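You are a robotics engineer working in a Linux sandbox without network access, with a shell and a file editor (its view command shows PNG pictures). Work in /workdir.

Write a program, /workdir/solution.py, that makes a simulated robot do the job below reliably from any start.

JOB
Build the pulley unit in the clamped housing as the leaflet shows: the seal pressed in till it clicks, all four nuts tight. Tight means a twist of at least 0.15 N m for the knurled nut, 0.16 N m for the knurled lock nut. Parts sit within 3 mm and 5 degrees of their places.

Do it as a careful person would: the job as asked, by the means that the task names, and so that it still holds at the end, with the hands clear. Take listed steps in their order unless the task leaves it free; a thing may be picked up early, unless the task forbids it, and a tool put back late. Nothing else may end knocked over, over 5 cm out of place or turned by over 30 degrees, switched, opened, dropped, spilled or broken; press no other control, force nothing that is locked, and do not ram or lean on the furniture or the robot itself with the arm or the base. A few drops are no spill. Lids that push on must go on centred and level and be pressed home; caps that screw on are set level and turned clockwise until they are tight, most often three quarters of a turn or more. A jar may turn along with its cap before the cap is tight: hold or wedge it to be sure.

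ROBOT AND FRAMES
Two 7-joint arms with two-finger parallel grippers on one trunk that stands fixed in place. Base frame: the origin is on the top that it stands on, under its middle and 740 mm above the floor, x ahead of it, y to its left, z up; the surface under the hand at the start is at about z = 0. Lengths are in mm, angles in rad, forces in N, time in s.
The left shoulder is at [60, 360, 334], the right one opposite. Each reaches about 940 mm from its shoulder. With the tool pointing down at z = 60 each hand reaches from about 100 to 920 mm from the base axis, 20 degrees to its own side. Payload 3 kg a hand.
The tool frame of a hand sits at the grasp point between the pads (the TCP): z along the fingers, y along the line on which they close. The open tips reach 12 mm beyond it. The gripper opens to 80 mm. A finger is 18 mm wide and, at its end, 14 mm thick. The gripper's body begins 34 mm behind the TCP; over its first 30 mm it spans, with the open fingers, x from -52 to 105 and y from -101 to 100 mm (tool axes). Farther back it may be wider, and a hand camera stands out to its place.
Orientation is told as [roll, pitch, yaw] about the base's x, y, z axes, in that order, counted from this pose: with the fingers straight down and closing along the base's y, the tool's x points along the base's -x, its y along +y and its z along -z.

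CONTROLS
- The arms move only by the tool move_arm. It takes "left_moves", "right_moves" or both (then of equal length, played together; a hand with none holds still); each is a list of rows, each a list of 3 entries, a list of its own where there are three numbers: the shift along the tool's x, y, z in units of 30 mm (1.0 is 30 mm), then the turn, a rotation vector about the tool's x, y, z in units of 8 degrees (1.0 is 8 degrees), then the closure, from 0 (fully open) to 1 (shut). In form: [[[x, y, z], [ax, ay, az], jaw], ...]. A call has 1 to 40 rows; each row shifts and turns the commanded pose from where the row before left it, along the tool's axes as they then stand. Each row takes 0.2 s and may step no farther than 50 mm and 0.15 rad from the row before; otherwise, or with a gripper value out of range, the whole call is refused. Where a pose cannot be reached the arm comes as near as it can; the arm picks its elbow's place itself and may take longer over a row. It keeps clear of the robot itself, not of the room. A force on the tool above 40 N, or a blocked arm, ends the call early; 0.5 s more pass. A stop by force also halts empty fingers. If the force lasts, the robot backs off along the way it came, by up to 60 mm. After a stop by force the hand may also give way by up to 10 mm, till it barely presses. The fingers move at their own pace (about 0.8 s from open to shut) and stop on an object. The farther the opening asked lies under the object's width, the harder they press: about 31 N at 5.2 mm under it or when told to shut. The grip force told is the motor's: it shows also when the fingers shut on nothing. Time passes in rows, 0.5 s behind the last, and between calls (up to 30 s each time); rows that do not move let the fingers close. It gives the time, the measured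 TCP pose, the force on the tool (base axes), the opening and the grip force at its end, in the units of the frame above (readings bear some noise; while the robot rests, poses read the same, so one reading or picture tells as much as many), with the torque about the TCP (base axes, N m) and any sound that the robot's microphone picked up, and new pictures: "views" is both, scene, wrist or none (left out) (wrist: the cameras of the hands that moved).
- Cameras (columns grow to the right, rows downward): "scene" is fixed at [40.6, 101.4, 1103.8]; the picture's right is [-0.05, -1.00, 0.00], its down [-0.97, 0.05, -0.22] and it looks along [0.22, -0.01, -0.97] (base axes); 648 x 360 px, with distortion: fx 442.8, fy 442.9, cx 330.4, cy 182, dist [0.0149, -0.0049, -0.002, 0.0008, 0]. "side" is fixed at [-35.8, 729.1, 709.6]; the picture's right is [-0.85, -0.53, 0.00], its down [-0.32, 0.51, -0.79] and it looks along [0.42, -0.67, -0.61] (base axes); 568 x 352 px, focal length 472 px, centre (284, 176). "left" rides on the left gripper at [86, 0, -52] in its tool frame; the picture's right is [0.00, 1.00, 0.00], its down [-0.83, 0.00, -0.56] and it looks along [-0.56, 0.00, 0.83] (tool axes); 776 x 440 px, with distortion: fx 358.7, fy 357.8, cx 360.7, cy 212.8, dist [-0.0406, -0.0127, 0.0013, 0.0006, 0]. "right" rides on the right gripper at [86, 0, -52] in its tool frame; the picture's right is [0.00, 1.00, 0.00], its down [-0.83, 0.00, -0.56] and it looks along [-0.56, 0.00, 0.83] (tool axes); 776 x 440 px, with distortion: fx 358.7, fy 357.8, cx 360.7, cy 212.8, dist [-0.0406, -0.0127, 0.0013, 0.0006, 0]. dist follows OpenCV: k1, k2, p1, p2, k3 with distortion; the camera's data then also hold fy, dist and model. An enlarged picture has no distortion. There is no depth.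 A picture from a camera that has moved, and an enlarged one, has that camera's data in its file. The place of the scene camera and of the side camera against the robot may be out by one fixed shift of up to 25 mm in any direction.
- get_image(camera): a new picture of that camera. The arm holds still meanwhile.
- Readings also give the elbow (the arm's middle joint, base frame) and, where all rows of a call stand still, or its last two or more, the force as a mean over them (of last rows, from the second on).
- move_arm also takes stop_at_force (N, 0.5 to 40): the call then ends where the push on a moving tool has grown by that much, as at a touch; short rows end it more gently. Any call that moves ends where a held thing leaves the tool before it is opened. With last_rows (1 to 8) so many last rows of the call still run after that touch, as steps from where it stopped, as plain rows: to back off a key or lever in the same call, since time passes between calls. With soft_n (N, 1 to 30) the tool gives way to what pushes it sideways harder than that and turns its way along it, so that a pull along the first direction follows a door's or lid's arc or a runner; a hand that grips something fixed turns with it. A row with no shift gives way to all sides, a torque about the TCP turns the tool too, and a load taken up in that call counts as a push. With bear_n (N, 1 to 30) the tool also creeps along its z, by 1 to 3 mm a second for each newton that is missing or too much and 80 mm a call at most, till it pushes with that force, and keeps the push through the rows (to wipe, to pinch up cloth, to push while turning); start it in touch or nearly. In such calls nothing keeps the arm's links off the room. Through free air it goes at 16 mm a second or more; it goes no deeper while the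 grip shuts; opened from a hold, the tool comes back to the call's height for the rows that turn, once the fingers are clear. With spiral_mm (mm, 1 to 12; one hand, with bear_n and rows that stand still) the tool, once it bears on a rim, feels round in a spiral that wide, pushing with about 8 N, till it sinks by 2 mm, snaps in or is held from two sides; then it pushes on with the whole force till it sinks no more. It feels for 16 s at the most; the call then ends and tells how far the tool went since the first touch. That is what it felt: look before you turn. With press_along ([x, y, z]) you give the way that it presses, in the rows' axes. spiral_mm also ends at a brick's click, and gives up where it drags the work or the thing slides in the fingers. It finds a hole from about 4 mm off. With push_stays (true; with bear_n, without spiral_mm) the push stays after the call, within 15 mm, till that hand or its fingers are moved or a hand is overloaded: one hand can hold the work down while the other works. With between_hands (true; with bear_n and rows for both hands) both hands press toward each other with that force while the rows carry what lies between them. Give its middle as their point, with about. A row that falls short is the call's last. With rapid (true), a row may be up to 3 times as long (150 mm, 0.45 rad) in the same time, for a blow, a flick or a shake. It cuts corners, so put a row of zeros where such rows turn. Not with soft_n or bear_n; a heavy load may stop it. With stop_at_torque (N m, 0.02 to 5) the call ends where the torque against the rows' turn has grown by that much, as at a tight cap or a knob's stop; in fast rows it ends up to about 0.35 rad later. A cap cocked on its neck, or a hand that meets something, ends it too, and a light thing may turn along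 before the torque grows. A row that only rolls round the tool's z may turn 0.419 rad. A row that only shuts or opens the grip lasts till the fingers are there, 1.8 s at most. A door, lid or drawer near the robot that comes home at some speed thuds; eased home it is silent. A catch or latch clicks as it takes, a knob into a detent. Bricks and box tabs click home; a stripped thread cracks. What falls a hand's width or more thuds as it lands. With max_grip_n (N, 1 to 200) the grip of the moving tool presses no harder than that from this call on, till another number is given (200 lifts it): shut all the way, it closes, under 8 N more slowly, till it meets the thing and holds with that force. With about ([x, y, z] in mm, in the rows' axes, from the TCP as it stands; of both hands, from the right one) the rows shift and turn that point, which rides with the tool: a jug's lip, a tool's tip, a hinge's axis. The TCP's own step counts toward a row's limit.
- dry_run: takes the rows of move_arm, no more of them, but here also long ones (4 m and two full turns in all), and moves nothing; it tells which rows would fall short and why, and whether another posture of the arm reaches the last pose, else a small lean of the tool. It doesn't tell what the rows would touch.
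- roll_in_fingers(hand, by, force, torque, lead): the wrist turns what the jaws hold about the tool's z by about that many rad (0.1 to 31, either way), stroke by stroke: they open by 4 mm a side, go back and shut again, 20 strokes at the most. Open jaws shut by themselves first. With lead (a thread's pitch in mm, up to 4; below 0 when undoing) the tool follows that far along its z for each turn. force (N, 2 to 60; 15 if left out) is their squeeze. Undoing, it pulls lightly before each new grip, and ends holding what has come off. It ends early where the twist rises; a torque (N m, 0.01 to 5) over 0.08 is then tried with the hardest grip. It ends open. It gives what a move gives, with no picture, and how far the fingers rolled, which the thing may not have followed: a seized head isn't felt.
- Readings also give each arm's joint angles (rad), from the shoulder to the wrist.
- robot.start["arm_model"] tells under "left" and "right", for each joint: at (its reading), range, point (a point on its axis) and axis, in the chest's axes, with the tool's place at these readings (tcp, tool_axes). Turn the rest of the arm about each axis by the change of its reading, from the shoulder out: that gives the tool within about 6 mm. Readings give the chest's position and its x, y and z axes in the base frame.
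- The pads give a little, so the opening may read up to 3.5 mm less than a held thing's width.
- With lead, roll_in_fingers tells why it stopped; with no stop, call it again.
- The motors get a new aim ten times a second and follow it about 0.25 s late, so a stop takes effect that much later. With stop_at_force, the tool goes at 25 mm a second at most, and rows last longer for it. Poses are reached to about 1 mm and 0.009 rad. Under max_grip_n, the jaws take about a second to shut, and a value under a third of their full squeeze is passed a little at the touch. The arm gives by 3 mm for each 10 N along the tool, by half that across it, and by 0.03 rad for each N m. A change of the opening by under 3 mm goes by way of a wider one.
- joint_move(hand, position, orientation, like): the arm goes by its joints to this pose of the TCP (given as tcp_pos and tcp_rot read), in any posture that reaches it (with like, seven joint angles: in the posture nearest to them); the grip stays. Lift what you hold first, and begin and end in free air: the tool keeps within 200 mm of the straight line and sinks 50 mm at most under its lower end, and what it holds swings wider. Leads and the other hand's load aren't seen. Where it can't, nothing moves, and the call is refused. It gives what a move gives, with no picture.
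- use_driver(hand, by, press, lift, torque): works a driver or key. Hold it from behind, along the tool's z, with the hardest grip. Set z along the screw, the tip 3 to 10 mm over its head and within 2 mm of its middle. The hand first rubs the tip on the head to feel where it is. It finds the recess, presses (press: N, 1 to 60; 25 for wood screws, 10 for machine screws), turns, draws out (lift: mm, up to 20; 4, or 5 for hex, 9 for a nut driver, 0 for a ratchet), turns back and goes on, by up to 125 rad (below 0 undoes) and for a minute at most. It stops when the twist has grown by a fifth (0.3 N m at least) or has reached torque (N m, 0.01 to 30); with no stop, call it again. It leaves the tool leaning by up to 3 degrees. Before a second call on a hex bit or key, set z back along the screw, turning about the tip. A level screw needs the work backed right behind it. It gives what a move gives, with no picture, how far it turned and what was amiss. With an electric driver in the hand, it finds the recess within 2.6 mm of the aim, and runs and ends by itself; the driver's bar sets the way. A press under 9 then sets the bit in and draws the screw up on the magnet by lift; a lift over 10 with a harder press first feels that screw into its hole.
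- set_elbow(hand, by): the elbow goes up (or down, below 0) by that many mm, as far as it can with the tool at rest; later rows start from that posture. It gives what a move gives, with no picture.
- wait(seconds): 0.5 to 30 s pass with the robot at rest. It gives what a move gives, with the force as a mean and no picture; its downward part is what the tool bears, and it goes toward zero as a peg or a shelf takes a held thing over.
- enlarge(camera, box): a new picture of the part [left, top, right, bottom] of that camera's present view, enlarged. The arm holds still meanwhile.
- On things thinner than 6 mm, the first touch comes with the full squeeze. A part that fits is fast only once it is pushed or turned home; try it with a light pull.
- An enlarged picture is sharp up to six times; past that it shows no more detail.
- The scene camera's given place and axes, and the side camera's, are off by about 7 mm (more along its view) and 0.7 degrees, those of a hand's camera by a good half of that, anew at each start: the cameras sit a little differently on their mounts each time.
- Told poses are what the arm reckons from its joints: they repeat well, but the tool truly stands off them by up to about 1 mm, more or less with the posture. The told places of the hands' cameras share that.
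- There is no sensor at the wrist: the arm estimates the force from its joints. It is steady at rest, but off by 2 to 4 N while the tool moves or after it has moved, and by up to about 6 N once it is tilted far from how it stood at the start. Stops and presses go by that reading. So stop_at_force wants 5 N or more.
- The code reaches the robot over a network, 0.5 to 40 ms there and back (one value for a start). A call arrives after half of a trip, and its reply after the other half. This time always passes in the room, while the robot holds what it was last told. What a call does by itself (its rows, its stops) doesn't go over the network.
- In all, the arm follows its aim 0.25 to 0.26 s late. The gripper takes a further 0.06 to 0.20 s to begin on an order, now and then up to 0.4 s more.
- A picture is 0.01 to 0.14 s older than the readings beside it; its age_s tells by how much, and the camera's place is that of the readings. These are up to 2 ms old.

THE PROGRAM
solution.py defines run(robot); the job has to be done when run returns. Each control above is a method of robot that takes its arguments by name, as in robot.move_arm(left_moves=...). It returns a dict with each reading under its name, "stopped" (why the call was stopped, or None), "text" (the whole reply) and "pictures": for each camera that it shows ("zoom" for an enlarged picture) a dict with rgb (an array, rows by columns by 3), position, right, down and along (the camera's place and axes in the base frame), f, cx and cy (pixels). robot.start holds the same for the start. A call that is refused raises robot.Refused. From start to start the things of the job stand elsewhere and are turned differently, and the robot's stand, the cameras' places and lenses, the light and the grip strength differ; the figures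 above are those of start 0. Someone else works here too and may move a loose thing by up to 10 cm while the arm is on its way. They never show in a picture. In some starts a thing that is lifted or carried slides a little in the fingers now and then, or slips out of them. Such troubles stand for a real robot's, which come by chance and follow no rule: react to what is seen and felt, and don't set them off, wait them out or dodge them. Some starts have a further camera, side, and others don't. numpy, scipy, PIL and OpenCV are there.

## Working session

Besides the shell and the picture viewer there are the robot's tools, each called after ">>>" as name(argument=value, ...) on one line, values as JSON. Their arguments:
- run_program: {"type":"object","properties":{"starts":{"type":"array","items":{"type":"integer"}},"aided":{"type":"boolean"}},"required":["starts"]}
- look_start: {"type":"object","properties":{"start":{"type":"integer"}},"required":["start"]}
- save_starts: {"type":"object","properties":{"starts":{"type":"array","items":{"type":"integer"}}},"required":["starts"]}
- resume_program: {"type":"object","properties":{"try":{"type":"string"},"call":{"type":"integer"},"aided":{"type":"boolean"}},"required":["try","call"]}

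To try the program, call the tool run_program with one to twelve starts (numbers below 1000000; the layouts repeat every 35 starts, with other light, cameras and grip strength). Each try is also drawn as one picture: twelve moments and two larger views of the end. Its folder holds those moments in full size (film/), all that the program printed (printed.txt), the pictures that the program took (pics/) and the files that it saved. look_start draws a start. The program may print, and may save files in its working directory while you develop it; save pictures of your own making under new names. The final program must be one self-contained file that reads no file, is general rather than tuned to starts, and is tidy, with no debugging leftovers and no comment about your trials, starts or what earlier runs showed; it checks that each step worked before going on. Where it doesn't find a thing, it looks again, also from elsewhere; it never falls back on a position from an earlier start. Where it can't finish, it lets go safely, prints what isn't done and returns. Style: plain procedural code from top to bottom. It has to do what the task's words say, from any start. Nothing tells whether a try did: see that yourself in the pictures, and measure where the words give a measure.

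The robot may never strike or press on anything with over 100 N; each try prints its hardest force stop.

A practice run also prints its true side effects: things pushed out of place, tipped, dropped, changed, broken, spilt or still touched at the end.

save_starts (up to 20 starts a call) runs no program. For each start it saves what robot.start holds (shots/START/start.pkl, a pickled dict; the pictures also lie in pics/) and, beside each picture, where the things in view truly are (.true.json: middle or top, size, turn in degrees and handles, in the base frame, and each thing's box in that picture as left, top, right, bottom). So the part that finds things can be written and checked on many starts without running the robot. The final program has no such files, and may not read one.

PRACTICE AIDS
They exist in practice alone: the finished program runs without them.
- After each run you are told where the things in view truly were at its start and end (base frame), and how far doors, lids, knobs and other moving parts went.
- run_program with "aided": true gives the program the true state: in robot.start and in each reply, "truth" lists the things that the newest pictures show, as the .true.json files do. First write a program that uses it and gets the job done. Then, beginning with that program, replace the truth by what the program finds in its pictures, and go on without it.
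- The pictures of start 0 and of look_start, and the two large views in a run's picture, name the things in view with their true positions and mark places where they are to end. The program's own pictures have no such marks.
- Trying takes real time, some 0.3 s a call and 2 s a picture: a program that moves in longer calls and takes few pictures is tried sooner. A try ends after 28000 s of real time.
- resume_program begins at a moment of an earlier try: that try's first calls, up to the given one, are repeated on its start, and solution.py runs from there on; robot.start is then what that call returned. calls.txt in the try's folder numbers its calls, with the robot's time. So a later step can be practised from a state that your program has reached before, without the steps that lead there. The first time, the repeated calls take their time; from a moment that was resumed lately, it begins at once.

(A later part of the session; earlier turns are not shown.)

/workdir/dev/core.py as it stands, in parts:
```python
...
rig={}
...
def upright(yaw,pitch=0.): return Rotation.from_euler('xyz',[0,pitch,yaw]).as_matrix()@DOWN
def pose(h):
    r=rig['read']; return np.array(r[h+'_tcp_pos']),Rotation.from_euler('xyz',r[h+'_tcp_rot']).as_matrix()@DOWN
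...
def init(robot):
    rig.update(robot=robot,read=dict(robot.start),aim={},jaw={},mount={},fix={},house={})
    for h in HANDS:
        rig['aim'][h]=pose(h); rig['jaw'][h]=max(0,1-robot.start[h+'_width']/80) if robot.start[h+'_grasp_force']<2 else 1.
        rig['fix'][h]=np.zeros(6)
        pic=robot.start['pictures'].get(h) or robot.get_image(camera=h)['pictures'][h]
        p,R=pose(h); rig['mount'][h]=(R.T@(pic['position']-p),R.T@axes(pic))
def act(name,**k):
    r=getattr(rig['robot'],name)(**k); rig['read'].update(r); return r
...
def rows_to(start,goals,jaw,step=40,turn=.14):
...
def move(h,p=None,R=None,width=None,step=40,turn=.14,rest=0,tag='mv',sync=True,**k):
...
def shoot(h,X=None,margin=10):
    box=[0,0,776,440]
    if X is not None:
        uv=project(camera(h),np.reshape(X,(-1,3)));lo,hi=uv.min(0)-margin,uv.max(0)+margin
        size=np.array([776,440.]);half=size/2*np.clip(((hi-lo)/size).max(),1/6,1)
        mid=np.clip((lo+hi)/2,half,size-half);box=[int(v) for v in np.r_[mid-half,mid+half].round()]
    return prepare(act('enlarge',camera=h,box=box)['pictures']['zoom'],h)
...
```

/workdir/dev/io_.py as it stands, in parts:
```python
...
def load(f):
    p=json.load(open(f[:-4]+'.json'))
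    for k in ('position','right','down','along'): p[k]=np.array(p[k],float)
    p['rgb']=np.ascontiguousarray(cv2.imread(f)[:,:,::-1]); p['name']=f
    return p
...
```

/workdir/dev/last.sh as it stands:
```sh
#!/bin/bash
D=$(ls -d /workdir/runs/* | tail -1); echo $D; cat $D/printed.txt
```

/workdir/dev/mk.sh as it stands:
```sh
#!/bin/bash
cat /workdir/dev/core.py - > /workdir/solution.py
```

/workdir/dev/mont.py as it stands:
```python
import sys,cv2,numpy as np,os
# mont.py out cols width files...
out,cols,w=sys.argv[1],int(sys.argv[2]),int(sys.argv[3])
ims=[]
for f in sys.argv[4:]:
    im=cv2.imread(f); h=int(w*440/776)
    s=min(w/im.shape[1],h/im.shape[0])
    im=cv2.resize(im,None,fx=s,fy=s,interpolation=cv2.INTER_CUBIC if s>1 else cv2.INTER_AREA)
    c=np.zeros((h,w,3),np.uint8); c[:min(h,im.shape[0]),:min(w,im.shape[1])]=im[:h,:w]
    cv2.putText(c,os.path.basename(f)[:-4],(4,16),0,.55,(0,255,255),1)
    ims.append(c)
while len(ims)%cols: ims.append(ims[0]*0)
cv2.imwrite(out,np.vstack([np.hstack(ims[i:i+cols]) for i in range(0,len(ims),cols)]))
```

```bash
cd /workdir; dev/last.sh | cut -c1-260; R=$(ls -d runs/* | tail -1); python dev/mont.py tmp/m.png 3 640 $R/seal_hand.png $(ls $R/pics/*zoom.png | tail -9)  $R/pics/*scene.png
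```

```text
/workdir/runs/015_start8
396 mv r p[363.4 -77.5 206.4] rot[0.005, 0.002, 0.763] e[-0.6 -0.7  0.2] F[0.8, -0.3, -0.7] T[0.23, 0.06, 0.26] w27.5/0.1
398 mv r p[314.1 -77.5 199.5] rot[0.0, -0.008, 0.0] e[-0.2 -0.  -0.5] F[2.2, -0.8, -1.2] T[0.19, 0.43, 0.08] w50.6/0.1
399 mv r p[314.5 -77.5 129.9] rot[-0.002, 0.002, 0.004] e[ 0.2 -0.  -0.1] F[0.4, -0.5, -0.4] T[0.27, 0.13, 0.31] w50.6/0.1
402 palm r p[315.4 -77.  123.4] rot[0.0, 0.0, 0.004] e[ 1.1  0.5 13.4] F[-0.3, -0.6, 0.1] T[0.28, 0.07, 0.15] w50.6/0.1 stopped in row 11 (right hand): the force on the tool changed by as much as was asked; the commanded pose now lies on the row's line, as far
403 mv r p[313.  -77.5 200.3] rot[0.002, -0.002, 0.003] e[-1.3 -0.   0.3] F[-0.2, -0.5, -1.6] T[0.13, 0.13, 0.08] w50.6/0.0
404 mv r p[313.3 -77.7 230. ] rot[0.0, 0.0, 0.003] e[ 0.3 -0.2  0. ] F[-1.3, -0.9, -1.5] T[0.27, -0.04, 0.08] w50.6/0.0
406 mv r p[ 410.1 -366.8  229.6] rot[0.004, 0.003, 0.0] e[ 0.1 -0.8 -0.4] F[0.4, 0.3, -1.1] T[0.23, 0.04, 0.11] w80.0/0.0
408 mv r p[ 409.6 -366.3   99.6] rot[0.0, 0.002, -0.002] e[-0.4 -0.3 -0.4] F[-0.5, -1.2, 0.3] T[0.36, 0.0, 0.28] w80.0/0.0
locate seal 0.88 [ 4.0837e+02 -3.6647e+02 -9.0000e-02  0.0000e+00] 0.64
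409 mv r p[ 408.4 -366.6   41.3] rot[-0.008, 0.002, 0.0] e[ 0.  -0.1  0.3] F[1.6, -1.0, -0.1] T[0.29, 0.41, 0.31] w62.1/0.0
410 mv r p[ 408.5 -366.8   16. ] rot[0.002, -0.004, 0.0] e[ 0.1 -0.3  0. ] F[-0.4, 0.3, -1.2] T[0.08, -0.05, 0.12] w62.1/0.1
411 grip r p[ 408.4 -366.8   15.9] rot[0.002, -0.004, 0.0] e[ 0.  -0.3 -0.1] F[0.1, 0.0, -0.9] T[0.1, -0.03, 0.1] w40.6/34.2
413 mv r p[ 408.6 -366.4  230. ] rot[0.002, -0.002, 0.0] e[0.2 0.1 0. ] F[-0.1, -0.6, -0.1] T[0.32, 0.23, 0.05] w40.6/33.8
in hand seal 0.83 top [-0.01 -0.82 -6.12] [-0.55  0.72  0.  ] 0.88
416 mv r p[313.7 -76.8 230.3] rot[0.0, 0.003, 0.002] e[-0.6 -0.1  0.3] F[-0.1, -1.4, -1.4] T[0.3, -0.04, 0.22] w40.6/33.9
417 mv r p[314.5 -76.7 181.2] rot[-0.002, -0.002, -0.003] e[ 0.2 -0.   0.1] F[0.8, -2.2, -1.3] T[0.37, 0.29, 0.12] w40.6/33.3
418 mv r p[314.4 -76.6 156.4] rot[0.005, 0.003, 0.005] e[0.1 0.1 0.3] F[-0.6, -1.1, -0.8] T[0.23, 0.03, 0.25] w40.6/34.3
420 mv r p[314.3 -76.6 133.5] rot[-0.003, 0.003, -0.006] e[-0.   0.1 -0.6] F[0.5, -0.9, -1.0] T[0.16, 0.13, 0.14] w40.6/33.9
423 down r p[314.6 -76.5 123.3] rot[-0.003, -0.002, 0.0] e[0.3 0.2 3.3] F[-0.5, -0.7, -0.5] T[0.13, 0.0, 0.13] w40.6/35.0 stopped in row 14 (right hand): the force on the tool changed by as much as was asked; the commanded pose now lies on the row's line, as f
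425 open r p[314.6 -76.6 123.3] rot[-0.003, -0.002, 0.0] e[ 0.  -0.1  0. ] F[-0.3, -0.9, -0.2] T[0.13, 0.01, 0.11] w51.7/0.1
426 mv r p[313.9 -78.  199.7] rot[-0.003, -0.003, 0.0] e[-0.4 -0.5 -0.3] F[-0.6, -1.0, -0.6] T[0.25, 0.11, 0.14] w51.7/0.1
429 mv r p[313.8 -77.8 199.6] rot[0.002, -0.002, 1.572] e[-0.5 -0.3 -0.4] F[0.5, -1.9, 0.0] T[0.32, 0.09, 0.02] w51.7/0.1
433 mv r p[313.  -78.  205.5] rot[0.002, 0.778, -3.14] e[ 0.7 -0.5  0.6] F[0.2, 0.0, -0.1] T[0.22, -0.25, -0.21] w32.6/0.0
435 mv r p[312.1 -77.  164.7] rot[-0.002, 0.787, 3.14] e[-0.2  0.5 -0.2] F[0.0, -0.7, 0.6] T[0.38, -0.21, -0.24] w32.6/0.1
437 mv r p[312.6 -77.6 136.2] rot[-0.002, 0.778, 3.138] e[ 0.3 -0.1 -0.7] F[0.6, -0.3, 2.1] T[0.19, 0.05, -0.11] w32.6/0.0
438 press120 r p[312.5 -77.8 135.1] rot[-0.002, 0.778, 3.138] e[ 0.2 -0.3  0.2] F[0.9, -0.2, 2.2] T[0.2, 0.02, -0.18] w32.6/0.1
    edge [  0.2  -0.3 120.2]
440 press118 r p[312.6 -77.9 133.2] rot[-0.002, 0.778, 3.138] e[ 0.3 -0.4  0.3] F[0.6, -0.4, 2.1] T[0.26, -0.09, -0.17] w32.6/0.2
    edge [  0.3  -0.4 118.3]
441 press116 r p[312.4 -77.9 130.9] rot[-0.002, 0.778, 3.138] e[ 0.1 -0.4  0. ] F[0.4, -0.2, 0.8] T[0.26, -0.1, -0.2] w32.6/0.0
    edge [ 1.00e-01 -4.00e-01  1.16e+02]
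442 press114 r p[312.5 -77.9 128.8] rot[-0.002, 0.778, 3.138] e[ 0.2 -0.4 -0.1] F[-0.5, -1.2, 1.2] T[0.38, -0.15, -0.13] w32.6/0.0
    edge [  0.2  -0.4 113.9]
444 press112 r p[312.4 -77.9 127.1] rot[-0.002, 0.778, 3.138] e[ 0.1 -0.4  0.2] F[-0.1, -0.7, 2.0] T[0.31, -0.04, -0.07] w32.6/0.1
    edge [ 1.000e-01 -4.000e-01  1.122e+02]
445 press110 r p[312.4 -77.6 125.7] rot[-0.002, 0.78, 3.138] e[ 0.1 -0.1  0.8] F[0.1, -0.4, 4.1] T[0.22, -0.08, -0.06] w32.6/0.0
    edge [ 1.000e-01 -1.000e-01  1.108e+02]
446 press108 r p[312.3 -78.  124.7] rot[-0.002, 0.78, 3.138] e[ 0.  -0.5  1.8] F[0.7, -0.9, 6.9] T[0.2, -0.08, -0.11] w32.6/0.4 heard: snap
    edge [  0.   -0.5 109.8]
448 press106 r p[312.3 -78.  124.6] rot[-0.005, 0.784, 3.136] e[ 0.  -0.5  3.7] F[-0.9, -2.7, 15.1] T[0.22, -0.14, -0.07] w32.6/0.2
    edge [  0.   -0.5 109.7]
449 press104 r p[312.3 -78.  124.5] rot[-0.007, 0.785, 3.135] e[ 0.  -0.5  5.6] F[-1.5, -4.7, 21.8] T[0.25, -0.17, -0.11] w32.6/0.1
    edge [  0.   -0.5 109.6]
450 press102 r p[312.2 -78.  124.5] rot[-0.007, 0.787, 3.135] e[-0.1 -0.5  7.6] F[-1.7, -5.2, 25.5] T[0.25, -0.15, -0.11] w32.6/0.1
    edge [-1.000e-01 -5.000e-01  1.096e+02]
452 press100 r p[312.2 -78.  124.4] rot[-0.009, 0.789, 3.133] e[-0.1 -0.5  9.5] F[-2.1, -6.5, 31.6] T[0.21, -0.23, -0.09] w32.6/0.0
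    edge [-1.000e-01 -5.000e-01  1.095e+02]
454 mv r p[312.2 -77.  195.1] rot[0.0, 0.77, 3.14] e[-0.1  0.5 -9.8] F[-0.5, -1.3, 0.3] T[0.27, -0.04, -0.09] w32.6/0.0
456 mv r p[315.2 -77.3 199.8] rot[0.009, -0.002, -3.136] e[ 0.9  0.2 -0.2] F[0.6, -0.9, -0.2] T[0.32, 0.14, 0.01] w79.8/0.1
```

View /workdir/tmp/m.png

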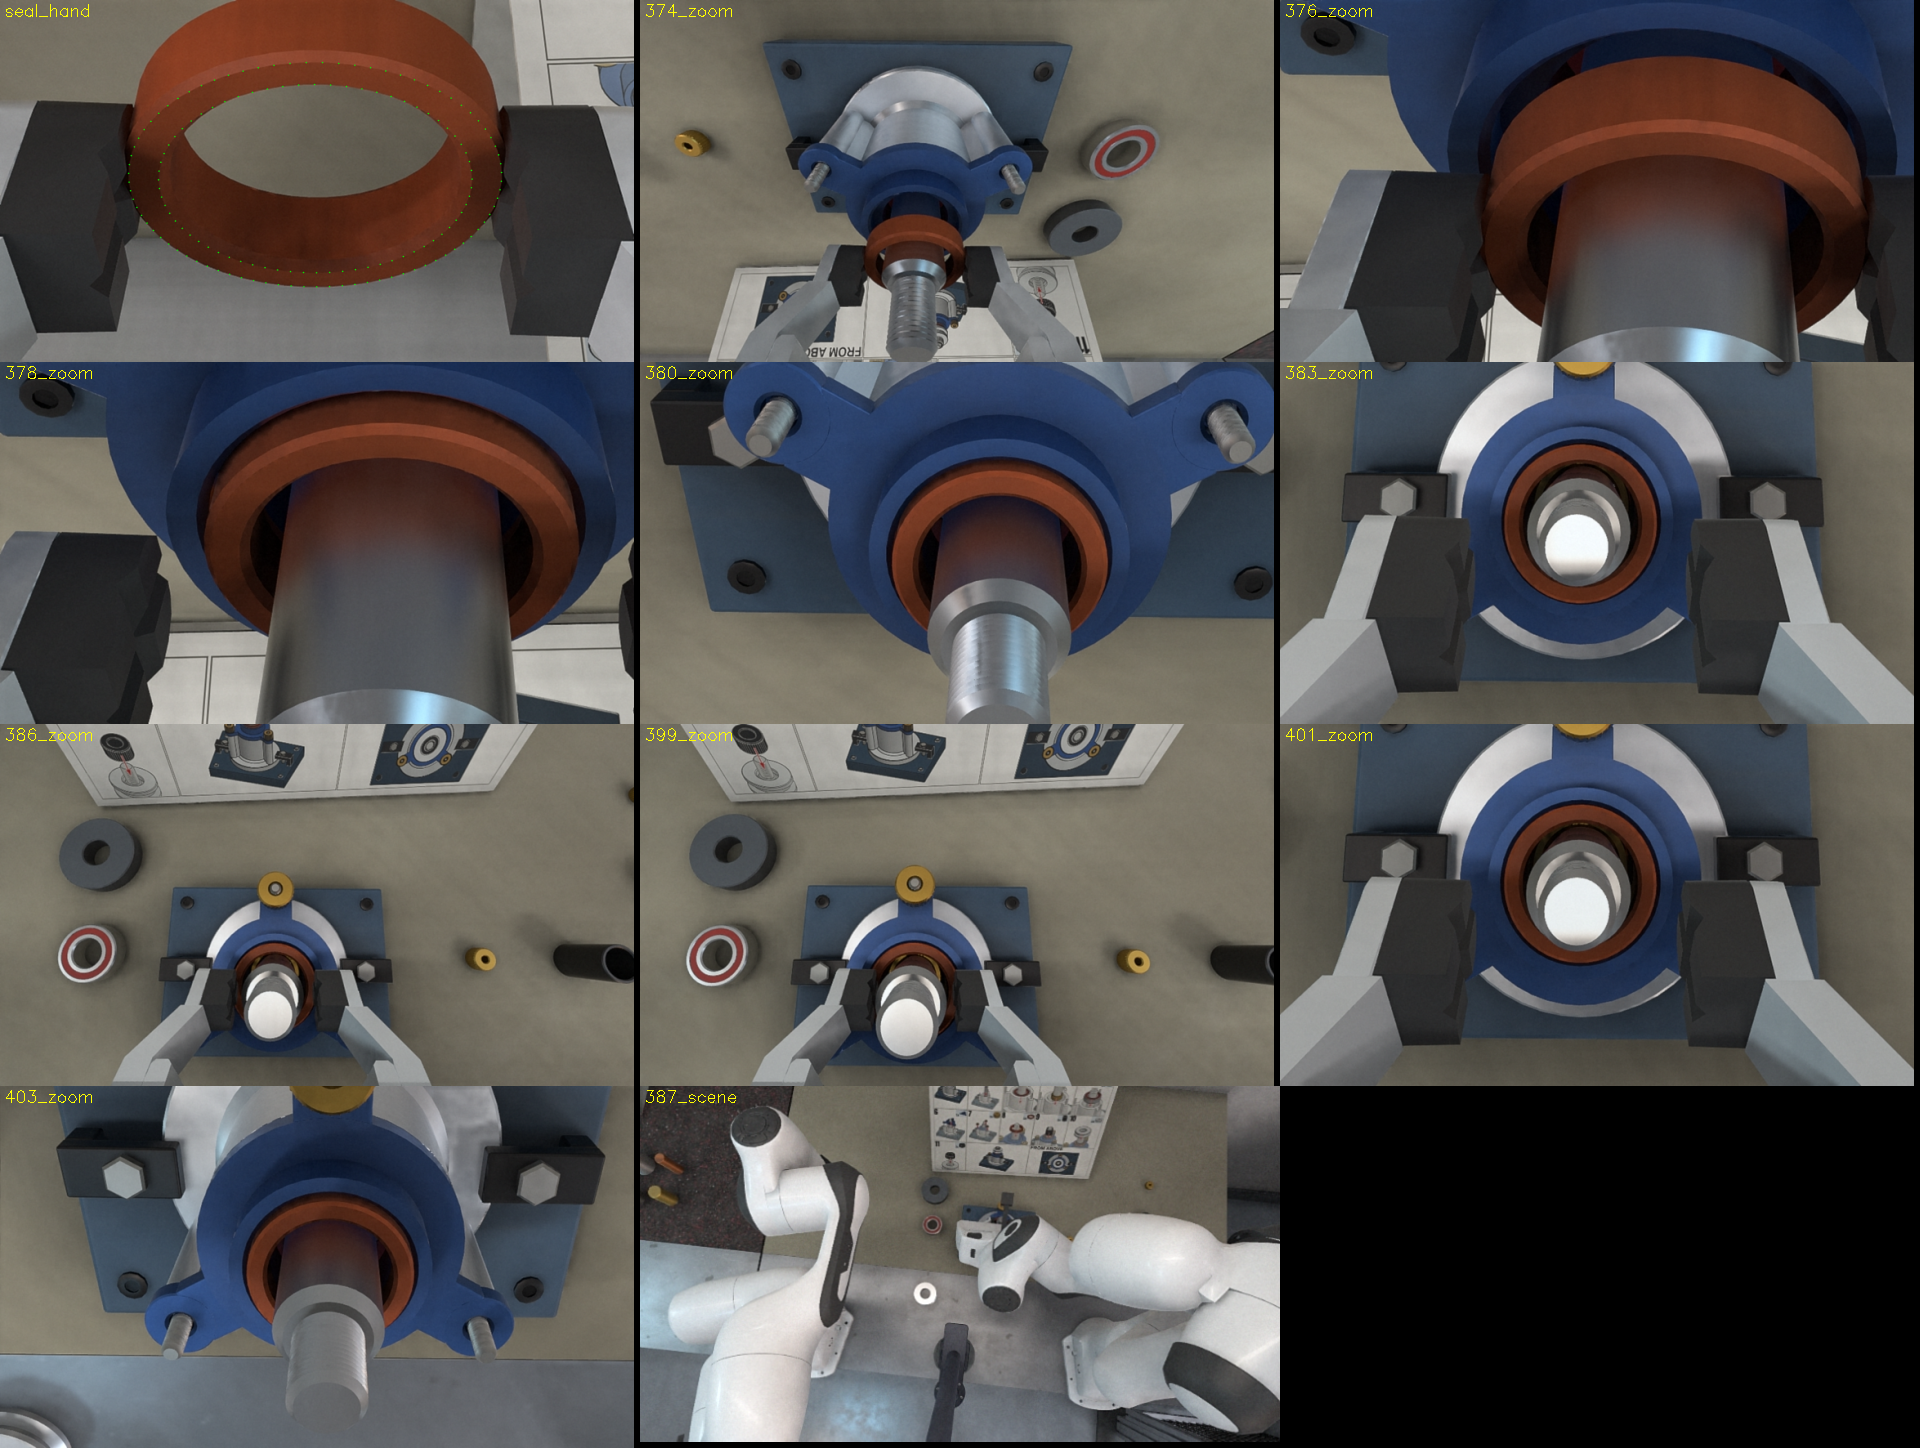

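```bash
cd /workdir; cat runs/008_start8/printed.txt | tail -14 | cut -c1-220; tail -22 runs/008_start8/solution.py; python - <<'E'
import json,glob,numpy as np
f=sorted(glob.glob('shots/0/**/*.true.json',recursive=True));print(f);print(json.dumps(json.load(open(f[0])))[:700])
E
```

```text
44 mv l p[279.9 220.9 240.2] rot[0.0, 0.002, -1.199] e[-0.2  0.   0.2] F[-0.5, -0.6, -6.7] T[-0.01, -0.07, -0.2] w24.6/34.1
47 mv l p[314.4 -76.7 240.3] rot[0.0, 0.0, -1.199] e[-0.2  0.1 -0.1] F[-0.1, -0.4, -6.0] T[-0.15, 0.13, -0.05] w24.6/33.3
49 mv l p[314.1 -77.2 146.6] rot[0.0, 0.0, -1.199] e[-0.5 -0.4  0.2] F[-0.2, 0.3, -5.4] T[-0.14, -0.03, -0.05] w24.6/34.7
52 touch l p[314.8 -77.1 138.2] rot[0.002, 0.0, -1.199] e[ 0.2 -0.3 17.8] F[0.2, -1.2, -4.4] T[0.03, -0.04, 0.15] w24.6/34.1 stopped in row 11 (left hand): the force on the tool changed by as much as was asked; the comma
53 turn l p[314.9 -77.5 136.7] rot[0.0, 0.0, -1.368] e[ 0.1 -0.4 -1.5] F[-1.1, -0.6, -0.9] T[-0.15, 0.03, -0.09] w24.6/33.9
54 turn l p[314.8 -77.4 133.9] rot[0.004, 0.0, -1.524] e[-0.1  0.1 -1. ] F[-0.3, -0.6, -0.5] T[0.0, -0.05, 0.37] w24.6/33.8
56 turn l p[314.4 -77.1 133.7] rot[0.004, -0.002, -1.707] e[-0.4  0.3  1.6] F[2.5, -0.4, -1.2] T[0.05, -0.1, 0.1] w24.6/33.9
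57 turn l p[314.7 -76.9 131.6] rot[0.002, -0.002, -1.866] e[ 0.3  0.2 -0.3] F[-0.6, -0.5, 0.4] T[-0.07, 0.08, 0.37] w24.6/34.1
58 turn l p[314.6 -77.  130.9] rot[0.002, -0.002, -2.045] e[-0.1 -0.1  1.1] F[-0.1, 0.2, -1.0] T[-0.16, -0.29, 0.1] w24.6/34.1
60 turn l p[314.7 -76.9 130.9] rot[0.0, -0.004, -2.212] e[0.1 0.1 1.8] F[-1.8, 0.8, -0.2] T[-0.19, -0.11, 0.33] w24.8/33.8
61 turn l p[314.2 -77.  130.7] rot[0.002, -0.002, -2.388] e[-0.5 -0.1  1.6] F[-1.1, 1.1, 0.0] T[-0.31, -0.07, 0.11] w24.6/33.8
62 turn l p[314.5 -76.8 130.6] rot[0.0, -0.002, -2.553] e[0.3 0.2 1.7] F[-0.2, 0.9, -0.8] T[-0.44, 0.08, 0.26] w24.8/33.5
64 turn l p[314.4 -76.7 130.5] rot[-0.002, -0.002, -2.726] e[-0.1  0.1  1.7] F[0.0, 0.6, 3.1] T[-0.03, 0.18, 0.2] w24.5/34.5
65 turn l p[314.3 -76.9 130.4] rot[-0.003, -0.005, -2.895] e[-0.1 -0.2  1.7] F[-1.7, 2.8, 0.0] T[-0.01, 0.01, 0.13] w24.8/33.9
    return x[:3],x[3]/100
def run(robot):
    init(robot)
    T={}
    for t in robot.start['truth']: T.setdefault(t['name'],[]).append(np.array(t['centre'])*[1,1,0])
    sc,H,_=search(prepare(robot.start['pictures']['scene'],'scene'),HOUSING,np.array([320,0,0.]),300,3.); print(sc,H)
    move('left',[450,350,350]); move('right',[450,-300,350])
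    calibrate('right',H); move('right',[400,-350,300],upright(.5))
    calibrate('left',H)
    h='left';c=T['shaft'][0]
    move(h,c+[0,0,230],upright(-1.2),rest=2)
    c,_=locate(h,'shaft',c,name='shaft.png')
    move(h,c+[0,0,118],width=50,rest=2); shoot(h)
    move(h,width=0)
    move(h,c+[0,0,240],rest=2); shoot(h)
    H=rig['house'][h]
    move(h,H+[0,0,240],rest=2); shoot(h)
    move(h,H+[0,0,146],rest=2); shoot(h)
    move(h,H+[0,0,120],step=1,stop_at_force=5,tag='touch')
    for i in range(10):
        move(h,R=turn_z(-.17)@rig['aim'][h][1],turn=.02,bear_n=6,tag='turn')
    shoot(h)
['shots/0/pics/000_left.true.json', 'shots/0/pics/000_right.true.json', 'shots/0/pics/000_scene.true.json', 'shots/0/pics/000_side.true.json']
{"time_s": 0.0, "things": [{"name": "shaft", "centre": [441.0, 30.0, 73.0], "size": [32.0, 32.0, 146.0], "yaw": -3.0, "tilt": 0, "foot_top_z": [0.0, 146.0], "box": [-105, 66, -18, 149]}, {"name": "ball bearing", "centre": [328.0, 198.0, 8.0], "size": [52.0, 52.0, 15.0], "yaw": 32.0, "tilt": 0, "foot_top_z": [0.0, 15.0], "box": [26, -88, 100, -13]}, {"name": "ball bearing", "centre": [329.0, 318.0, 8.0], "size": [52.0, 52.0, 15.0], "yaw": -62.0, "tilt": 0, "foot_top_z": [0.0, 15.0], "box": [151, -99, 221, -25]}, {"name": "brass spacer", "centre": [447.0, 383.0, 8.0], "size": [33.0, 33.0, 16.0], "yaw": -171.0, "tilt": 0, "foot_top_z": [0.0, 16.0], "box": [256, 56, 292, 93]}, {"name": "blue cov
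```

```bash
cd /workdir; cat > dev/truth.py <<'E'
import json,glob,numpy as np
KIND={'shaft':'shaft','ball bearing':'bearing','brass spacer':'spacer','blue cover':'cover','black sleeve':'sleeve','belt pulley':'pulley','knurled nut':'nut','shaft seal':'seal','knurled lock nut':'lock','leaflet':'leaflet','shaft holder':'holder'}
def truth(s):
    out={}
    for f in glob.glob(f'/workdir/shots/{s%35}/pics/*.true.json'):
        for t in json.load(open(f))['things']:
            out[(t['name'],tuple(t['centre']))]=t
    return [dict(kind=KIND.get(t['name'],t['name']),c=np.array(t['centre']),yaw=t['yaw'],tilt=t.get('tilt'),size=t['size']) for t in out.values()]
E
python - <<'E'
import sys;sys.path.insert(0,'dev')
from truth import *
from collections import Counter
L=np.array([60,360]);R=np.array([60,-360])
for s in range(35):
    T=truth(s);c=Counter(t['kind'] for t in T)
    hard=[]
    for t in T:
        if t['kind'] in('leaflet','holder'):continue
        a,b=sorted([np.linalg.norm(t['c'][:2]-L),np.linalg.norm(t['c'][:2]-R)])
        if (a<265 and b>740) or a>700: hard.append((t['kind'],t['c'][:2].tolist(),int(a),int(b)))
    P=[t for t in T if t['kind']!='leaflet']
    gap=min((np.linalg.norm(p['c'][:2]-q['c'][:2])-p['size'][0]/2-q['size'][0]/2,p['kind'],q['kind']) for i,p in enumerate(P) for q in P[:i])
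    lf=[t for t in T if t['kind']=='leaflet'][0];a=np.radians(lf['yaw']);Q=np.array([[np.cos(a),np.sin(a)],[-np.sin(a),np.cos(a)]])
    dl=min((np.linalg.norm(np.maximum(abs(Q@(p['c'][:2]-lf['c'][:2]))-np.array(lf['size'][:2])/2,0)),p['kind'],(Q@(p['c'][:2]-lf['c'][:2])).round().tolist()) for p in P if p['kind']!='holder')
    print(s,len(T),'gap',int(gap[0]),gap[1:],'leaf',lf['c'][:2],lf['yaw'],int(dl[0]),dl[1:],hard)
E
```

```text
0 14 gap 25 ('nut', 'nut') leaf [651. 146.] -84.0 94 ('spacer', [-257.0, -178.0]) []
1 14 gap 37 ('nut', 'nut') leaf [ 644. -139.] -84.0 59 ('lock', [268.0, -113.0]) [('seal', [224.0, -482.0], 204, 857)]
2 14 gap 35 ('nut', 'cover') leaf [583.  50.] -83.0 79 ('sleeve', [126.0, -176.0]) [('nut', [282.0, -383.0], 223, 775)]
3 14 gap 11 ('holder', 'shaft') leaf [ 642. -208.] -83.0 69 ('bearing', [-161.0, -166.0]) [('nut', [246.0, -474.0], 218, 854)]
4 14 gap 31 ('nut', 'cover') leaf [649. -51.] -83.0 104 ('sleeve', [183.0, -201.0]) [('cover', [317.0, -368.0], 257, 772)]
5 14 gap 23 ('holder', 'bearing') leaf [640.  -3.] -80.0 87 ('bearing', [-268.0, -162.0]) []
6 14 gap 21 ('holder', 'bearing') leaf [600.  49.] -84.0 82 ('bearing', [-36.0, -179.0]) [('bearing', [261.0, 409.0], 206, 794), ('nut', [201.0, -484.0], 187, 855)]
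7 14 gap 27 ('holder', 'bearing') leaf [635.  64.] -96.0 60 ('nut', [239.0, -150.0]) [('sleeve', [263.0, -386.0], 204, 773), ('pulley', [297.0, 478.0], 264, 870)]
8 14 gap 33 ('holder', 'bearing') leaf [583. -91.] -87.0 65 ('nut', [153.0, -162.0]) [('sleeve', [321.0, -357.0], 261, 763)]
9 14 gap 45 ('seal', 'nut') leaf [ 632. -145.] -89.0 67 ('nut', [-141.0, -164.0]) [('pulley', [278.0, 373.0], 218, 764)]
10 15 gap 28 ('nut', 'cover') leaf [ 639. -100.] -99.0 55 ('nut', [157.0, -152.0]) []
11 14 gap 32 ('holder', 'seal') leaf [581. -71.] -102.0 115 ('seal', [-38.0, -212.0]) [('sleeve', [192.0, -413.0], 142, 784), ('lock', [297.0, -414.0], 243, 809)]
12 14 gap 25 ('seal', 'nut') leaf [625.  38.] -86.0 49 ('nut', [49.0, -146.0]) [('nut', [221.0, -391.0], 163, 768)]
13 14 gap 41 ('pulley', 'bearing') leaf [ 636. -214.] -88.0 58 ('seal', [-18.0, -155.0]) [('nut', [184.0, -441.0], 148, 810)]
14 16 gap 32 ('nut', 'sleeve') leaf [633.  56.] -99.0 66 ('lock', [276.0, -26.0]) [('spacer', [292.0, 379.0], 232, 774), ('nut', [301.0, -446.0], 255, 841)]
15 14 gap 32 ('holder', 'bearing') leaf [629.  50.] -84.0 94 ('bearing', [-62.0, -191.0]) [('nut', [235.0, -392.0], 177, 772)]
16 14 gap 25 ('holder', 'spacer') leaf [655. -99.] -90.0 57 ('nut', [-34.0, -154.0]) [('nut', [285.0, -438.0], 238, 829)]
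17 14 gap 52 ('bearing', 'shaft') leaf [649. -87.] -91.0 82 ('nut', [102.0, -179.0]) [('nut', [232.0, -407.0], 178, 786)]
18 13 gap 55 ('spacer', 'shaft') leaf [ 634. -126.] -88.0 44 ('nut', [194.0, -141.0]) [('sleeve', [217.0, -522.0], 225, 895)]
19 14 gap 26 ('nut', 'bearing') leaf [622. -24.] -89.0 100 ('seal', [132.0, -197.0]) [('sleeve', [265.0, -387.0], 206, 774)]
20 14 gap 26 ('lock', 'nut') leaf [615. -27.] -90.0 54 ('seal', [-70.0, -151.0]) []
21 14 gap 50 ('nut', 'cover') leaf [646. -35.] -85.0 77 ('shaft', [-288.0, -88.0]) [('pulley', [289.0, 393.0], 231, 787), ('nut', [286.0, -386.0], 227, 779)]
22 14 gap 34 ('sleeve', 'cover') leaf [581.  60.] -89.0 87 ('seal', [79.0, -184.0]) [('nut', [183.0, -409.0], 132, 778), ('nut', [282.0, -441.0], 236, 831)]
23 14 gap 46 ('spacer', 'shaft') leaf [629.   5.] -92.0 51 ('nut', [262.0, -41.0]) []
24 14 gap 36 ('seal', 'nut') leaf [ 581. -159.] -93.0 63 ('seal', [268.0, -123.0]) [('nut', [273.0, -458.0], 234, 845), ('lock', [247.0, -362.0], 187, 745)]
25 14 gap 35 ('nut', 'nut') leaf [615. 183.] -93.0 69 ('nut', [207.0, -166.0]) []
26 15 gap 29 ('nut', 'sleeve') leaf [614. -55.] -92.0 53 ('sleeve', [82.0, -150.0]) [('nut', [245.0, -539.0], 257, 917)]
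27 14 gap 7 ('holder', 'shaft') leaf [626.  50.] -95.0 68 ('shaft', [-166.0, -165.0]) []
28 13 gap 31 ('lock', 'cover') leaf [ 604. -131.] -82.0 78 ('seal', [87.0, -175.0]) [('nut', [273.0, -444.0], 228, 831), ('nut', [316.0, -357.0], 256, 761)]
29 14 gap 33 ('holder', 'spacer') leaf [619. -28.] -92.0 45 ('lock', [104.0, -142.0]) []
30 14 gap 44 ('nut', 'nut') leaf [619.  -2.] -97.0 51 ('nut', [214.0, -148.0]) []
31 14 gap 65 ('pulley', 'spacer') leaf [ 630. -113.] -91.0 88 ('shaft', [-298.0, -103.0]) [('cover', [318.0, -417.0], 264, 818)]
32 14 gap 27 ('nut', 'nut') leaf [602. -30.] -87.0 51 ('spacer', [24.0, -148.0]) [('pulley', [241.0, 380.0], 182, 761)]
33 14 gap 44 ('seal', 'nut') leaf [583.  -5.] -86.0 83 ('bearing', [136.0, -180.0]) []
34 14 gap 35 ('sleeve', 'shaft') leaf [ 629. -168.] -88.0 68 ('spacer', [-16.0, -165.0]) [('cover', [228.0, -374.0], 168, 752)]
```

```bash
cd /workdir; dev/mk.sh <<'E'
def dry(h,goals):
    rows=rows_to(pose(h),goals,0.,step=1000,turn=3)
    return rig['robot'].dry_run(**{h+'_moves':rows})
def run(robot):
    init(robot);h='right'
    move('left',[400,400,350]);move(h,[400,-360,330]);move(h,[380,-360,200],upright(0))
    for az in(-.6,0):
      for d in(250,220,190,160,130):
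        c=np.array([60+d*np.cos(az),-360+d*np.sin(az),16]);line=''
        for yaw,t in[(0,0),(0,.2),(0,.4),(0,.6),(0,.8),(np.pi,-.2),(np.pi,-.4),(np.pi,-.6),(np.pi,-.8)]:
            R=upright(az+yaw,t);r=dry(h,[(np.array([380,-360,200.]),upright((az+yaw)/2)),(c-R[:,2]*100,R),(c,R)])
            line+=' '+('-' if 'short' in r['text'] else 'ok')
            if t==0 or (d==130 and t==.8): print('   ',r['text'][:500].replace('\n',' | '),[k for k in r if k!='text'])
        print(az,d,line)
    print(robot.start['arm_model']['right'])
E
```

```text
(no output)
```

>>> run_program(starts=[22])

```text
start 22: the program ran to its end; ended at 5 s after 93 calls; force stops 0; side effects: none; picture: runs/016_start22/film.png
truly, at the start (base frame, mm): shaft middle [352.0, 41.0, 73.0], turned -179.0 degrees; ball bearing middle [291.0, 304.0, 8.0], turned -113.0 degrees; ball bearing middle [77.0, 222.0, 8.0], turned -24.0 degrees; brass spacer middle [358.0, 108.0, 8.0], turned 92.0 degrees; blue cover middle [271.0, -176.0, 12.0], turned -9.0 degrees; black sleeve middle [371.0, -201.0, 18.0], turned 88.0 degrees; belt pulley middle [285.0, 148.0, 10.0], turned -169.0 degrees; knurled nut middle [158.0, -57.0, 6.0], turned -165.0 degrees; knurled nut middle [183.0, -409.0, 6.0], turned 136.0 degrees; knurled nut middle [282.0, -441.0, 6.0], turned -129.0 degrees; shaft seal middle [398.0, -22.0, 5.0], turned -71.0 degrees; knurled lock nut middle [362.0, -278.0, 7.0], turned -51.0 degrees; leaflet middle [581.0, 60.0, 133.0], turned -89.0 degrees; shaft holder middle [370.0, 199.0, 8.0], turned -90.0 degrees
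truly, at the end (base frame, mm): shaft middle [352.0, 41.0, 73.0], turned -179.0 degrees; ball bearing middle [291.0, 304.0, 8.0], turned -113.0 degrees; ball bearing middle [77.0, 222.0, 8.0], turned -24.0 degrees; brass spacer middle [358.0, 108.0, 8.0], turned 92.0 degrees; blue cover middle [271.0, -176.0, 12.0], turned -9.0 degrees; black sleeve middle [371.0, -201.0, 18.0], turned 88.0 degrees; belt pulley middle [285.0, 148.0, 10.0], turned -169.0 degrees; knurled nut middle [158.0, -57.0, 6.0], turned -165.0 degrees; knurled nut middle [183.0, -409.0, 6.0], turned 136.0 degrees; knurled nut middle [282.0, -441.0, 6.0], turned -129.0 degrees; shaft seal middle [398.0, -22.0, 5.0], turned -71.0 degrees; knurled lock nut middle [362.0, -278.0, 7.0], turned -51.0 degrees; shaft holder middle [370.0, 199.0, 8.0], turned -90.0 degrees
ctures']
    every row is in reach ['stopped', 'every row is in reach', 'pictures']
-0.6 130  - - - - ok - - ok ok
    right hand would fall short: row 2, 3 (row 2: the arm would meet the robot's body; short by 23.0 mm and 0.0 rad; another posture of the arm reaches the last pose) ['stopped', 'right hand would fall short', 'pictures']
0 250  - ok ok ok ok ok ok ok ok
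    right hand would fall short: row 2, 3 (row 2: the arm would meet the robot's body; short by 60.0 mm and 0.0 rad; another posture of the arm reaches the last pose) ['stopped', 'right hand would fall short', 'pictures']
0 220  - ok ok ok ok - ok ok ok
    right hand would fall short: row 2, 3 (row 2: the arm would meet the robot's body; short by 97.0 mm and 0.0 rad; no clear posture reaches the last pose from here; it does with the tool turned by [0.0, 0.262, 0.0] rad about the base axes) ['stopped', 'right hand would fall short', 'pictures']
0 190  - - ok ok ok - ok ok ok
    right hand would fall short: row 2, 3 (row 2: the arm would meet the robot's body; short by 123.0 mm and 0.0 rad; no clear posture reaches the last pose from here) ['stopped', 'right hand would fall short', 'pictures']
0 160  - - - ok ok - - ok ok
    right hand would fall short: row 2, 3 (row 2: the arm would meet the robot's body; short by 148.0 mm and 0.0 rad; no clear posture reaches the last pose from here) ['stopped', 'right hand would fall short', 'pictures']
    right hand would fall short: row 3 (row 3: the arm would meet the robot's body; short by 6.0 mm and 0.0 rad; no clear posture reaches the last pose from here; it does with the tool turned by [-0.122, 0.192, 0.14] rad about the base axes) ['stopped', 'right hand would fall short', 'pictures']
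0 130  - - - - - - - ok ok
{'at': [0.15778, -0.32568, 0.17767, 2.41205, 0.0651, 1.05139, 0.29391], 'range': [[-2.86234, 2.86234], [-1.72788, 1.72788], [-2.86234, 2.86234], [0.10472, 3.03687], [-2.86234, 2.86234], [-0.57596, 3.12414], [-3.64774, 2.07694]], 'point': [[60.0, -360.0, 0.0], [60.0, -360.0, 0.0], [-39.8, -375.9, 299.4], [33.9, -349.4, 325.4], [390.5, -235.9, 206.3], [390.5, -235.9, 206.3], [474.7, -210.4, 99.3]], 'axis': [[0.0, 0.0, 1.0], [-0.1572, 0.9876, 0.0], [-0.3159, -0.0503, 0.9475], [-0.32, 0.9457, -0.0565], [0.8309, 0.2515, -0.4964], [-0.2897, 0.9571, -0.0001], [0.0, -0.0001, -1.0]], 'slides': [False, False, False, False, False, False, False], 'tcp': [474.7, -210.4, -0.7], 'tool_axes': [[-1.0, 0.0, 0.0], [0.0, 1.0, -0.0001], [0.0, -0.0001, -1.0]]}
```

```bash
cd /workdir; dev/last.sh | cut -c1-1500
```

```text
/workdir/runs/016_start22
2 mv l p[399.4 399.4 349.6] rot[-0.004, -0.004, 0.0] e[-0.6 -0.6 -0.4] F[0.1, 1.1, -0.4] T[-0.07, -0.01, -0.08] w80.0/0.1
4 mv r p[ 399.6 -360.   330.6] rot[0.004, -0.002, 0.001] e[-0.4  0.   0.6] F[1.7, 0.3, -0.9] T[-0.05, 0.43, -0.32] w80.0/0.1
5 mv r p[ 380.6 -360.3  200. ] rot[0.0, 0.0, 0.0] e[ 0.6 -0.3  0. ] F[1.4, -0.2, -1.5] T[-0.27, 0.32, 0.01] w80.0/0.0
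    right hand would fall short: row 2, 3 (row 2: joint 2, 4 at its end (1 is at the shoulder); short by 50.0 mm and 0.07 rad; another posture of the arm reaches the last pose) ['stopped', 'right hand would fall short', 'pictures']
-0.6 250  - ok ok ok ok ok ok ok ok
    right hand would fall short: row 2, 3 (row 2: the arm would meet the robot's body; short by 108.0 mm and 0.157 rad; another posture of the arm reaches the last pose) ['stopped', 'right hand would fall short', 'pictures']
-0.6 220  - ok ok ok ok - ok ok ok
    right hand would fall short: row 2, 3 (row 2: the arm would meet the robot's body; short by 137.0 mm and 0.192 rad; no clear posture reaches the last pose from here; it does with the tool turned by [0.14, 0.209, 0.0] rad about the base axes) ['stopped', 'right hand would fall short', 'pictures']
-0.6 190  - - ok ok ok - ok ok ok
    right hand would fall short: row 2, 3 (row 2: the arm would meet the robot's body; short by 158.0 mm and 0.209 rad; no clear posture reaches the last pose from here; it does with the tool turned by [0.297, 0.436, 0.0] rad about the base axes) ['stopped', 'right hand would fall short', 'pictures']
-0.6 160  - - - ok ok - - ok ok
    right hand would fall short: row 2, 3 (row 2: the arm would meet the robot's body; short by 177.0 mm and 0.209 rad; no clear posture reaches the last pose from here) ['stopped', 'right hand would fall short', 'pictures']
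    every row is in reach ['stopped', 'every row is in reach', 'pictures']
-0.6 130  - - - - ok - - ok ok
    right hand would fall short: row 2, 3 (row 2: the arm would meet the robot's body; short by 23.0 mm and 0.0 rad; another posture of the arm reaches the last pose) ['stopped', 'right hand would fall short', 'pictures']
0 250  - ok ok ok ok ok ok ok ok
    right hand would fall short: row 2, 3 (row 2: the arm would meet the robot's body; short by 60.0 mm and 0.0 rad; another posture of the arm reaches the last pose) ['stopped', 'right hand would fall short', 'pictures']
0 220  - ok ok ok ok - ok ok ok
    right hand would fall short: row 2, 3 (row 2: the arm would meet the robot's body; short by 97.0 mm and 0.0 rad; no clear posture reaches the last pose from here; it does with the tool turned by [0.0, 0.262, 0.0] rad about the base axes) ['stopped', 'right hand would fall short', 'pictures']
0 190  - - ok ok ok - ok ok ok
    right hand would fall short: row 2, 3 (row 2: the arm would meet the robot's body; short by 123.0 mm and 0.0 rad; no clear posture reaches the last pose from here) ['stopped', 'right hand would fall short', 'pictures']
0 160  - - - ok ok - - ok ok
    right hand would fall short: row 2, 3 (row 2: the arm would meet the robot's body; short by 148.0 mm and 0.0 rad; no clear posture reaches the last pose from here) ['stopped', 'right hand would fall short', 'pictures']
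    right hand would fall short: row 3 (row 3: the arm would meet the robot's body; short by 6.0 mm and 0.0 rad; no clear posture reaches the last pose from here; it does with the tool turned by [-0.122, 0.192, 0.14] rad about the base axes) ['stopped', 'right hand would fall short', 'pictures']
0 130  - - - - - - - ok ok
{'at': [0.15778, -0.32568, 0.17767, 2.41205, 0.0651, 1.05139, 0.29391], 'range': [[-2.86234, 2.86234], [-1.72788, 1.72788], [-2.86234, 2.86234], [0.10472, 3.03687], [-2.86234, 2.86234], [-0.57596, 3.12414], [-3.64774, 2.07694]], 'point': [[60.0, -360.0, 0.0], [60.0, -360.0, 0.0], [-39.8, -375.9, 299.4], [33.9, -349.4, 325.4], [390.5, -235.9, 206.3], [390.5, -235.9, 206.3], [474.7, -210.4, 99.3]], 'axis': [[0.0, 0.0, 1.0], [-0.1572, 0.9876, 0.0], [-0.3159, -0.0503, 0.9475], [-0.32, 0.9457, -0.0565], [0.8309, 0.2515, -0.4964], [-0.2897, 0.9571, -0.0001], [0.0, -0.0001, -1.0]], 'slides': [False, False, False, False, False, False, False], 'tcp': [474.7, -210.4, -0.7], 'tool_axes': [[-1.0, 0.0, 0.0], [0.0, 1.0, -0.0001], [0.0, -0.0001, -1.0]]}
```

```bash
cd /workdir; dev/mk.sh <<'E'
def dry(h,goals):
    rows=rows_to(pose(h),goals,0.,step=1000,turn=3)
    return rig['robot'].dry_run(**{h+'_moves':rows})
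def run(robot):
    init(robot);h='right'
    move('left',[300,560,350]);move(h,[400,-360,330]);move(h,[300,0,300],upright(0))
    for z in(20,150,300,450):
        for x in(220,180,140,100,60,20):
            r=dry(h,[(np.array([300,0,z]),upright(np.pi/2)),(np.array([x,0,z]),upright(np.pi/2))]);print(z,x,r['text'][:200])
    for yaw in (0,1.57,3):
        r=dry(h,[(np.array([250,100,200]),upright(yaw/2)),(np.array([77,222,200]),upright(yaw)),(np.array([77,222,16]),upright(yaw))]);print(yaw,r['text'][:200])
    move(h,[380,0,300],upright(0,-.5),rest=2);shoot(h)
    move(h,[380,0,400],upright(0,-1.),rest=2);shoot(h)
    move(h,[380,0,400],upright(0,0));move(h,[380,0,350],upright(np.pi,0));move(h,[350,0,350],upright(np.pi,-.2),rest=2);shoot(h)
    move(h,[350,0,350],upright(np.pi/2,0));move(h,[100,-150,350],upright(np.pi/2,0),rest=2);shoot(h)
    act('get_image',camera='scene')
    try: act('get_image',camera='side')
    except Exception as e: print(e)
E
```

```text
(no output)
```

>>> run_program(starts=[0])

```text
start 0: the program ran to its end; ended at 24 s after 43 calls; force stops 0; side effects: none; picture: runs/017_start0/film.png
truly, at the start (base frame, mm): shaft middle [441.0, 30.0, 73.0], turned -3.0 degrees; ball bearing middle [328.0, 198.0, 8.0], turned 32.0 degrees; ball bearing middle [329.0, 318.0, 8.0], turned -62.0 degrees; brass spacer middle [447.0, 383.0, 8.0], turned -171.0 degrees; blue cover middle [199.0, -194.0, 12.0], turned 51.0 degrees; black sleeve middle [376.0, -437.0, 18.0], turned 154.0 degrees; belt pulley middle [218.0, 205.0, 10.0], turned 134.0 degrees; knurled nut middle [393.0, -210.0, 6.0], turned 105.0 degrees; knurled nut middle [370.0, -118.0, 6.0], turned 27.0 degrees; knurled nut middle [363.0, -73.0,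 6.0], turned 175.0 degrees; shaft seal middle [505.0, -275.0, 5.0], turned 173.0 degrees; knurled lock nut middle [453.0, -74.0, 7.0], turned -37.0 degrees; leaflet middle [651.0, 146.0, 133.0], turned -84.0 degrees; shaft holder middle [420.0, 249.0, 8.0], turned -90.0 degrees
truly, at the end (base frame, mm): shaft middle [441.0, 30.0, 73.0], turned -3.0 degrees; ball bearing middle [328.0, 198.0, 8.0], turned 32.0 degrees; ball bearing middle [329.0, 318.0, 8.0], turned -62.0 degrees; brass spacer middle [447.0, 383.0, 8.0], turned -171.0 degrees; blue cover middle [199.0, -194.0, 12.0], turned 51.0 degrees; black sleeve middle [376.0, -437.0, 18.0], turned 154.0 degrees; belt pulley middle [218.0, 205.0, 10.0], turned 134.0 degrees; knurled nut middle [393.0, -210.0, 6.0], turned 105.0 degrees; knurled nut middle [370.0, -118.0, 6.0], turned 27.0 degrees; knurled nut middle [363.0, -73.0, 6.0], turned 175.0 degrees; shaft seal middle [505.0, -275.0, 5.0], turned 173.0 degrees; knurled lock nut middle [453.0, -74.0, 7.0], turned -37.0 degrees
e)
300 220 every row is in reach
300 180 every row is in reach
300 140 every row is in reach
300 100 every row is in reach
300 60 right hand would fall short: row 2 (row 2: the arm would meet the robot's body; short by 6.0 mm and 0.0 rad; no clear posture reaches the last pose from here; it does with the tool turned by [-0.192, 
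300 20 right hand would fall short: row 2 (row 2: the arm would meet the robot's body; short by 45.0 mm and 0.0 rad; no clear posture reaches the last pose from here)
450 220 every row is in reach
450 180 every row is in reach
450 140 every row is in reach
450 100 every row is in reach
450 60 every row is in reach
450 20 right hand would fall short: row 2 (row 2: the arm would meet the robot's body; short by 12.0 mm and 0.0 rad; no clear posture reaches the last pose from here; it does with the tool turned by [-0.192,
0 right hand would fall short: row 2, 3 (row 2: the arm would meet the other arm; short by 91.0 mm and 0.0 rad; no clear posture reaches the last pose from here)
1.57 right hand would fall short: row 2, 3 (row 2: the arm would meet the other arm; short by 75.0 mm and 0.279 rad; no clear posture reaches the last pose from here; it does with the tool turned by [0.367
3 right hand would fall short: row 2, 3 (row 2: the arm would meet the other arm; short by 77.0 mm and 0.541 rad; no clear posture reaches the last pose from here)
9 mv r p[ 3.804e+02 -1.000e-01  2.993e+02] rot[0.002, -0.493, 0.004] e[ 0.4 -0.1 -0.7] F[-1.8, 1.3, -0.9] T[-0.2, -0.18, -0.18] w79.9/0.1
10 mv r p[379.4   0.4 400. ] rot[-0.002, -1.0, -0.003] e[-0.6  0.4  0. ] F[-4.0, 1.3, 0.7] T[-0.13, -0.06, -0.34] w79.9/0.0
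13 mv r p[380.1   0.7 400.1] rot[0.0, -0.003, 0.005] e[0.1 0.7 0.1] F[-1.5, 1.7, -1.7] T[-0.28, -0.13, 0.07] w79.9/0.0
18 mv r p[380.2   0.8 350.1] rot[0.003, 0.004, -3.141] e[0.2 0.8 0.1] F[-0.2, -0.1, -0.4] T[0.09, -0.06, 0.02] w79.9/0.0
19 mv r p[ 3.497e+02 -3.000e-01  3.495e+02] rot[-0.004, -0.204, 3.138] e[-0.3 -0.3 -0.5] F[0.1, -1.2, 0.0] T[0.2, 0.07, -0.01] w79.9/0.0
22 mv r p[350.4  -0.6 349.6] rot[0.003, 0.002, 1.568] e[ 0.4 -0.6 -0.4] F[-0.9, -0.1, -0.9] T[0.02, -0.1, 0.08] w79.9/0.1
24 mv r p[ 183.1 -102.8  342.9] rot[0.002, 0.007, 1.56] e[83.1 47.2 -7.1] F[1.0, -0.1, -0.8] T[0.1, 0.16, 0.05] w79.9/0.2 the right upper arm leant on something, up to 144 N hardest press of base, trunk or arm so far: 140 N stopped in row 7 (right hand): the arm was blocked (upper arm on something outside); the commanded pose is now the measured one
```

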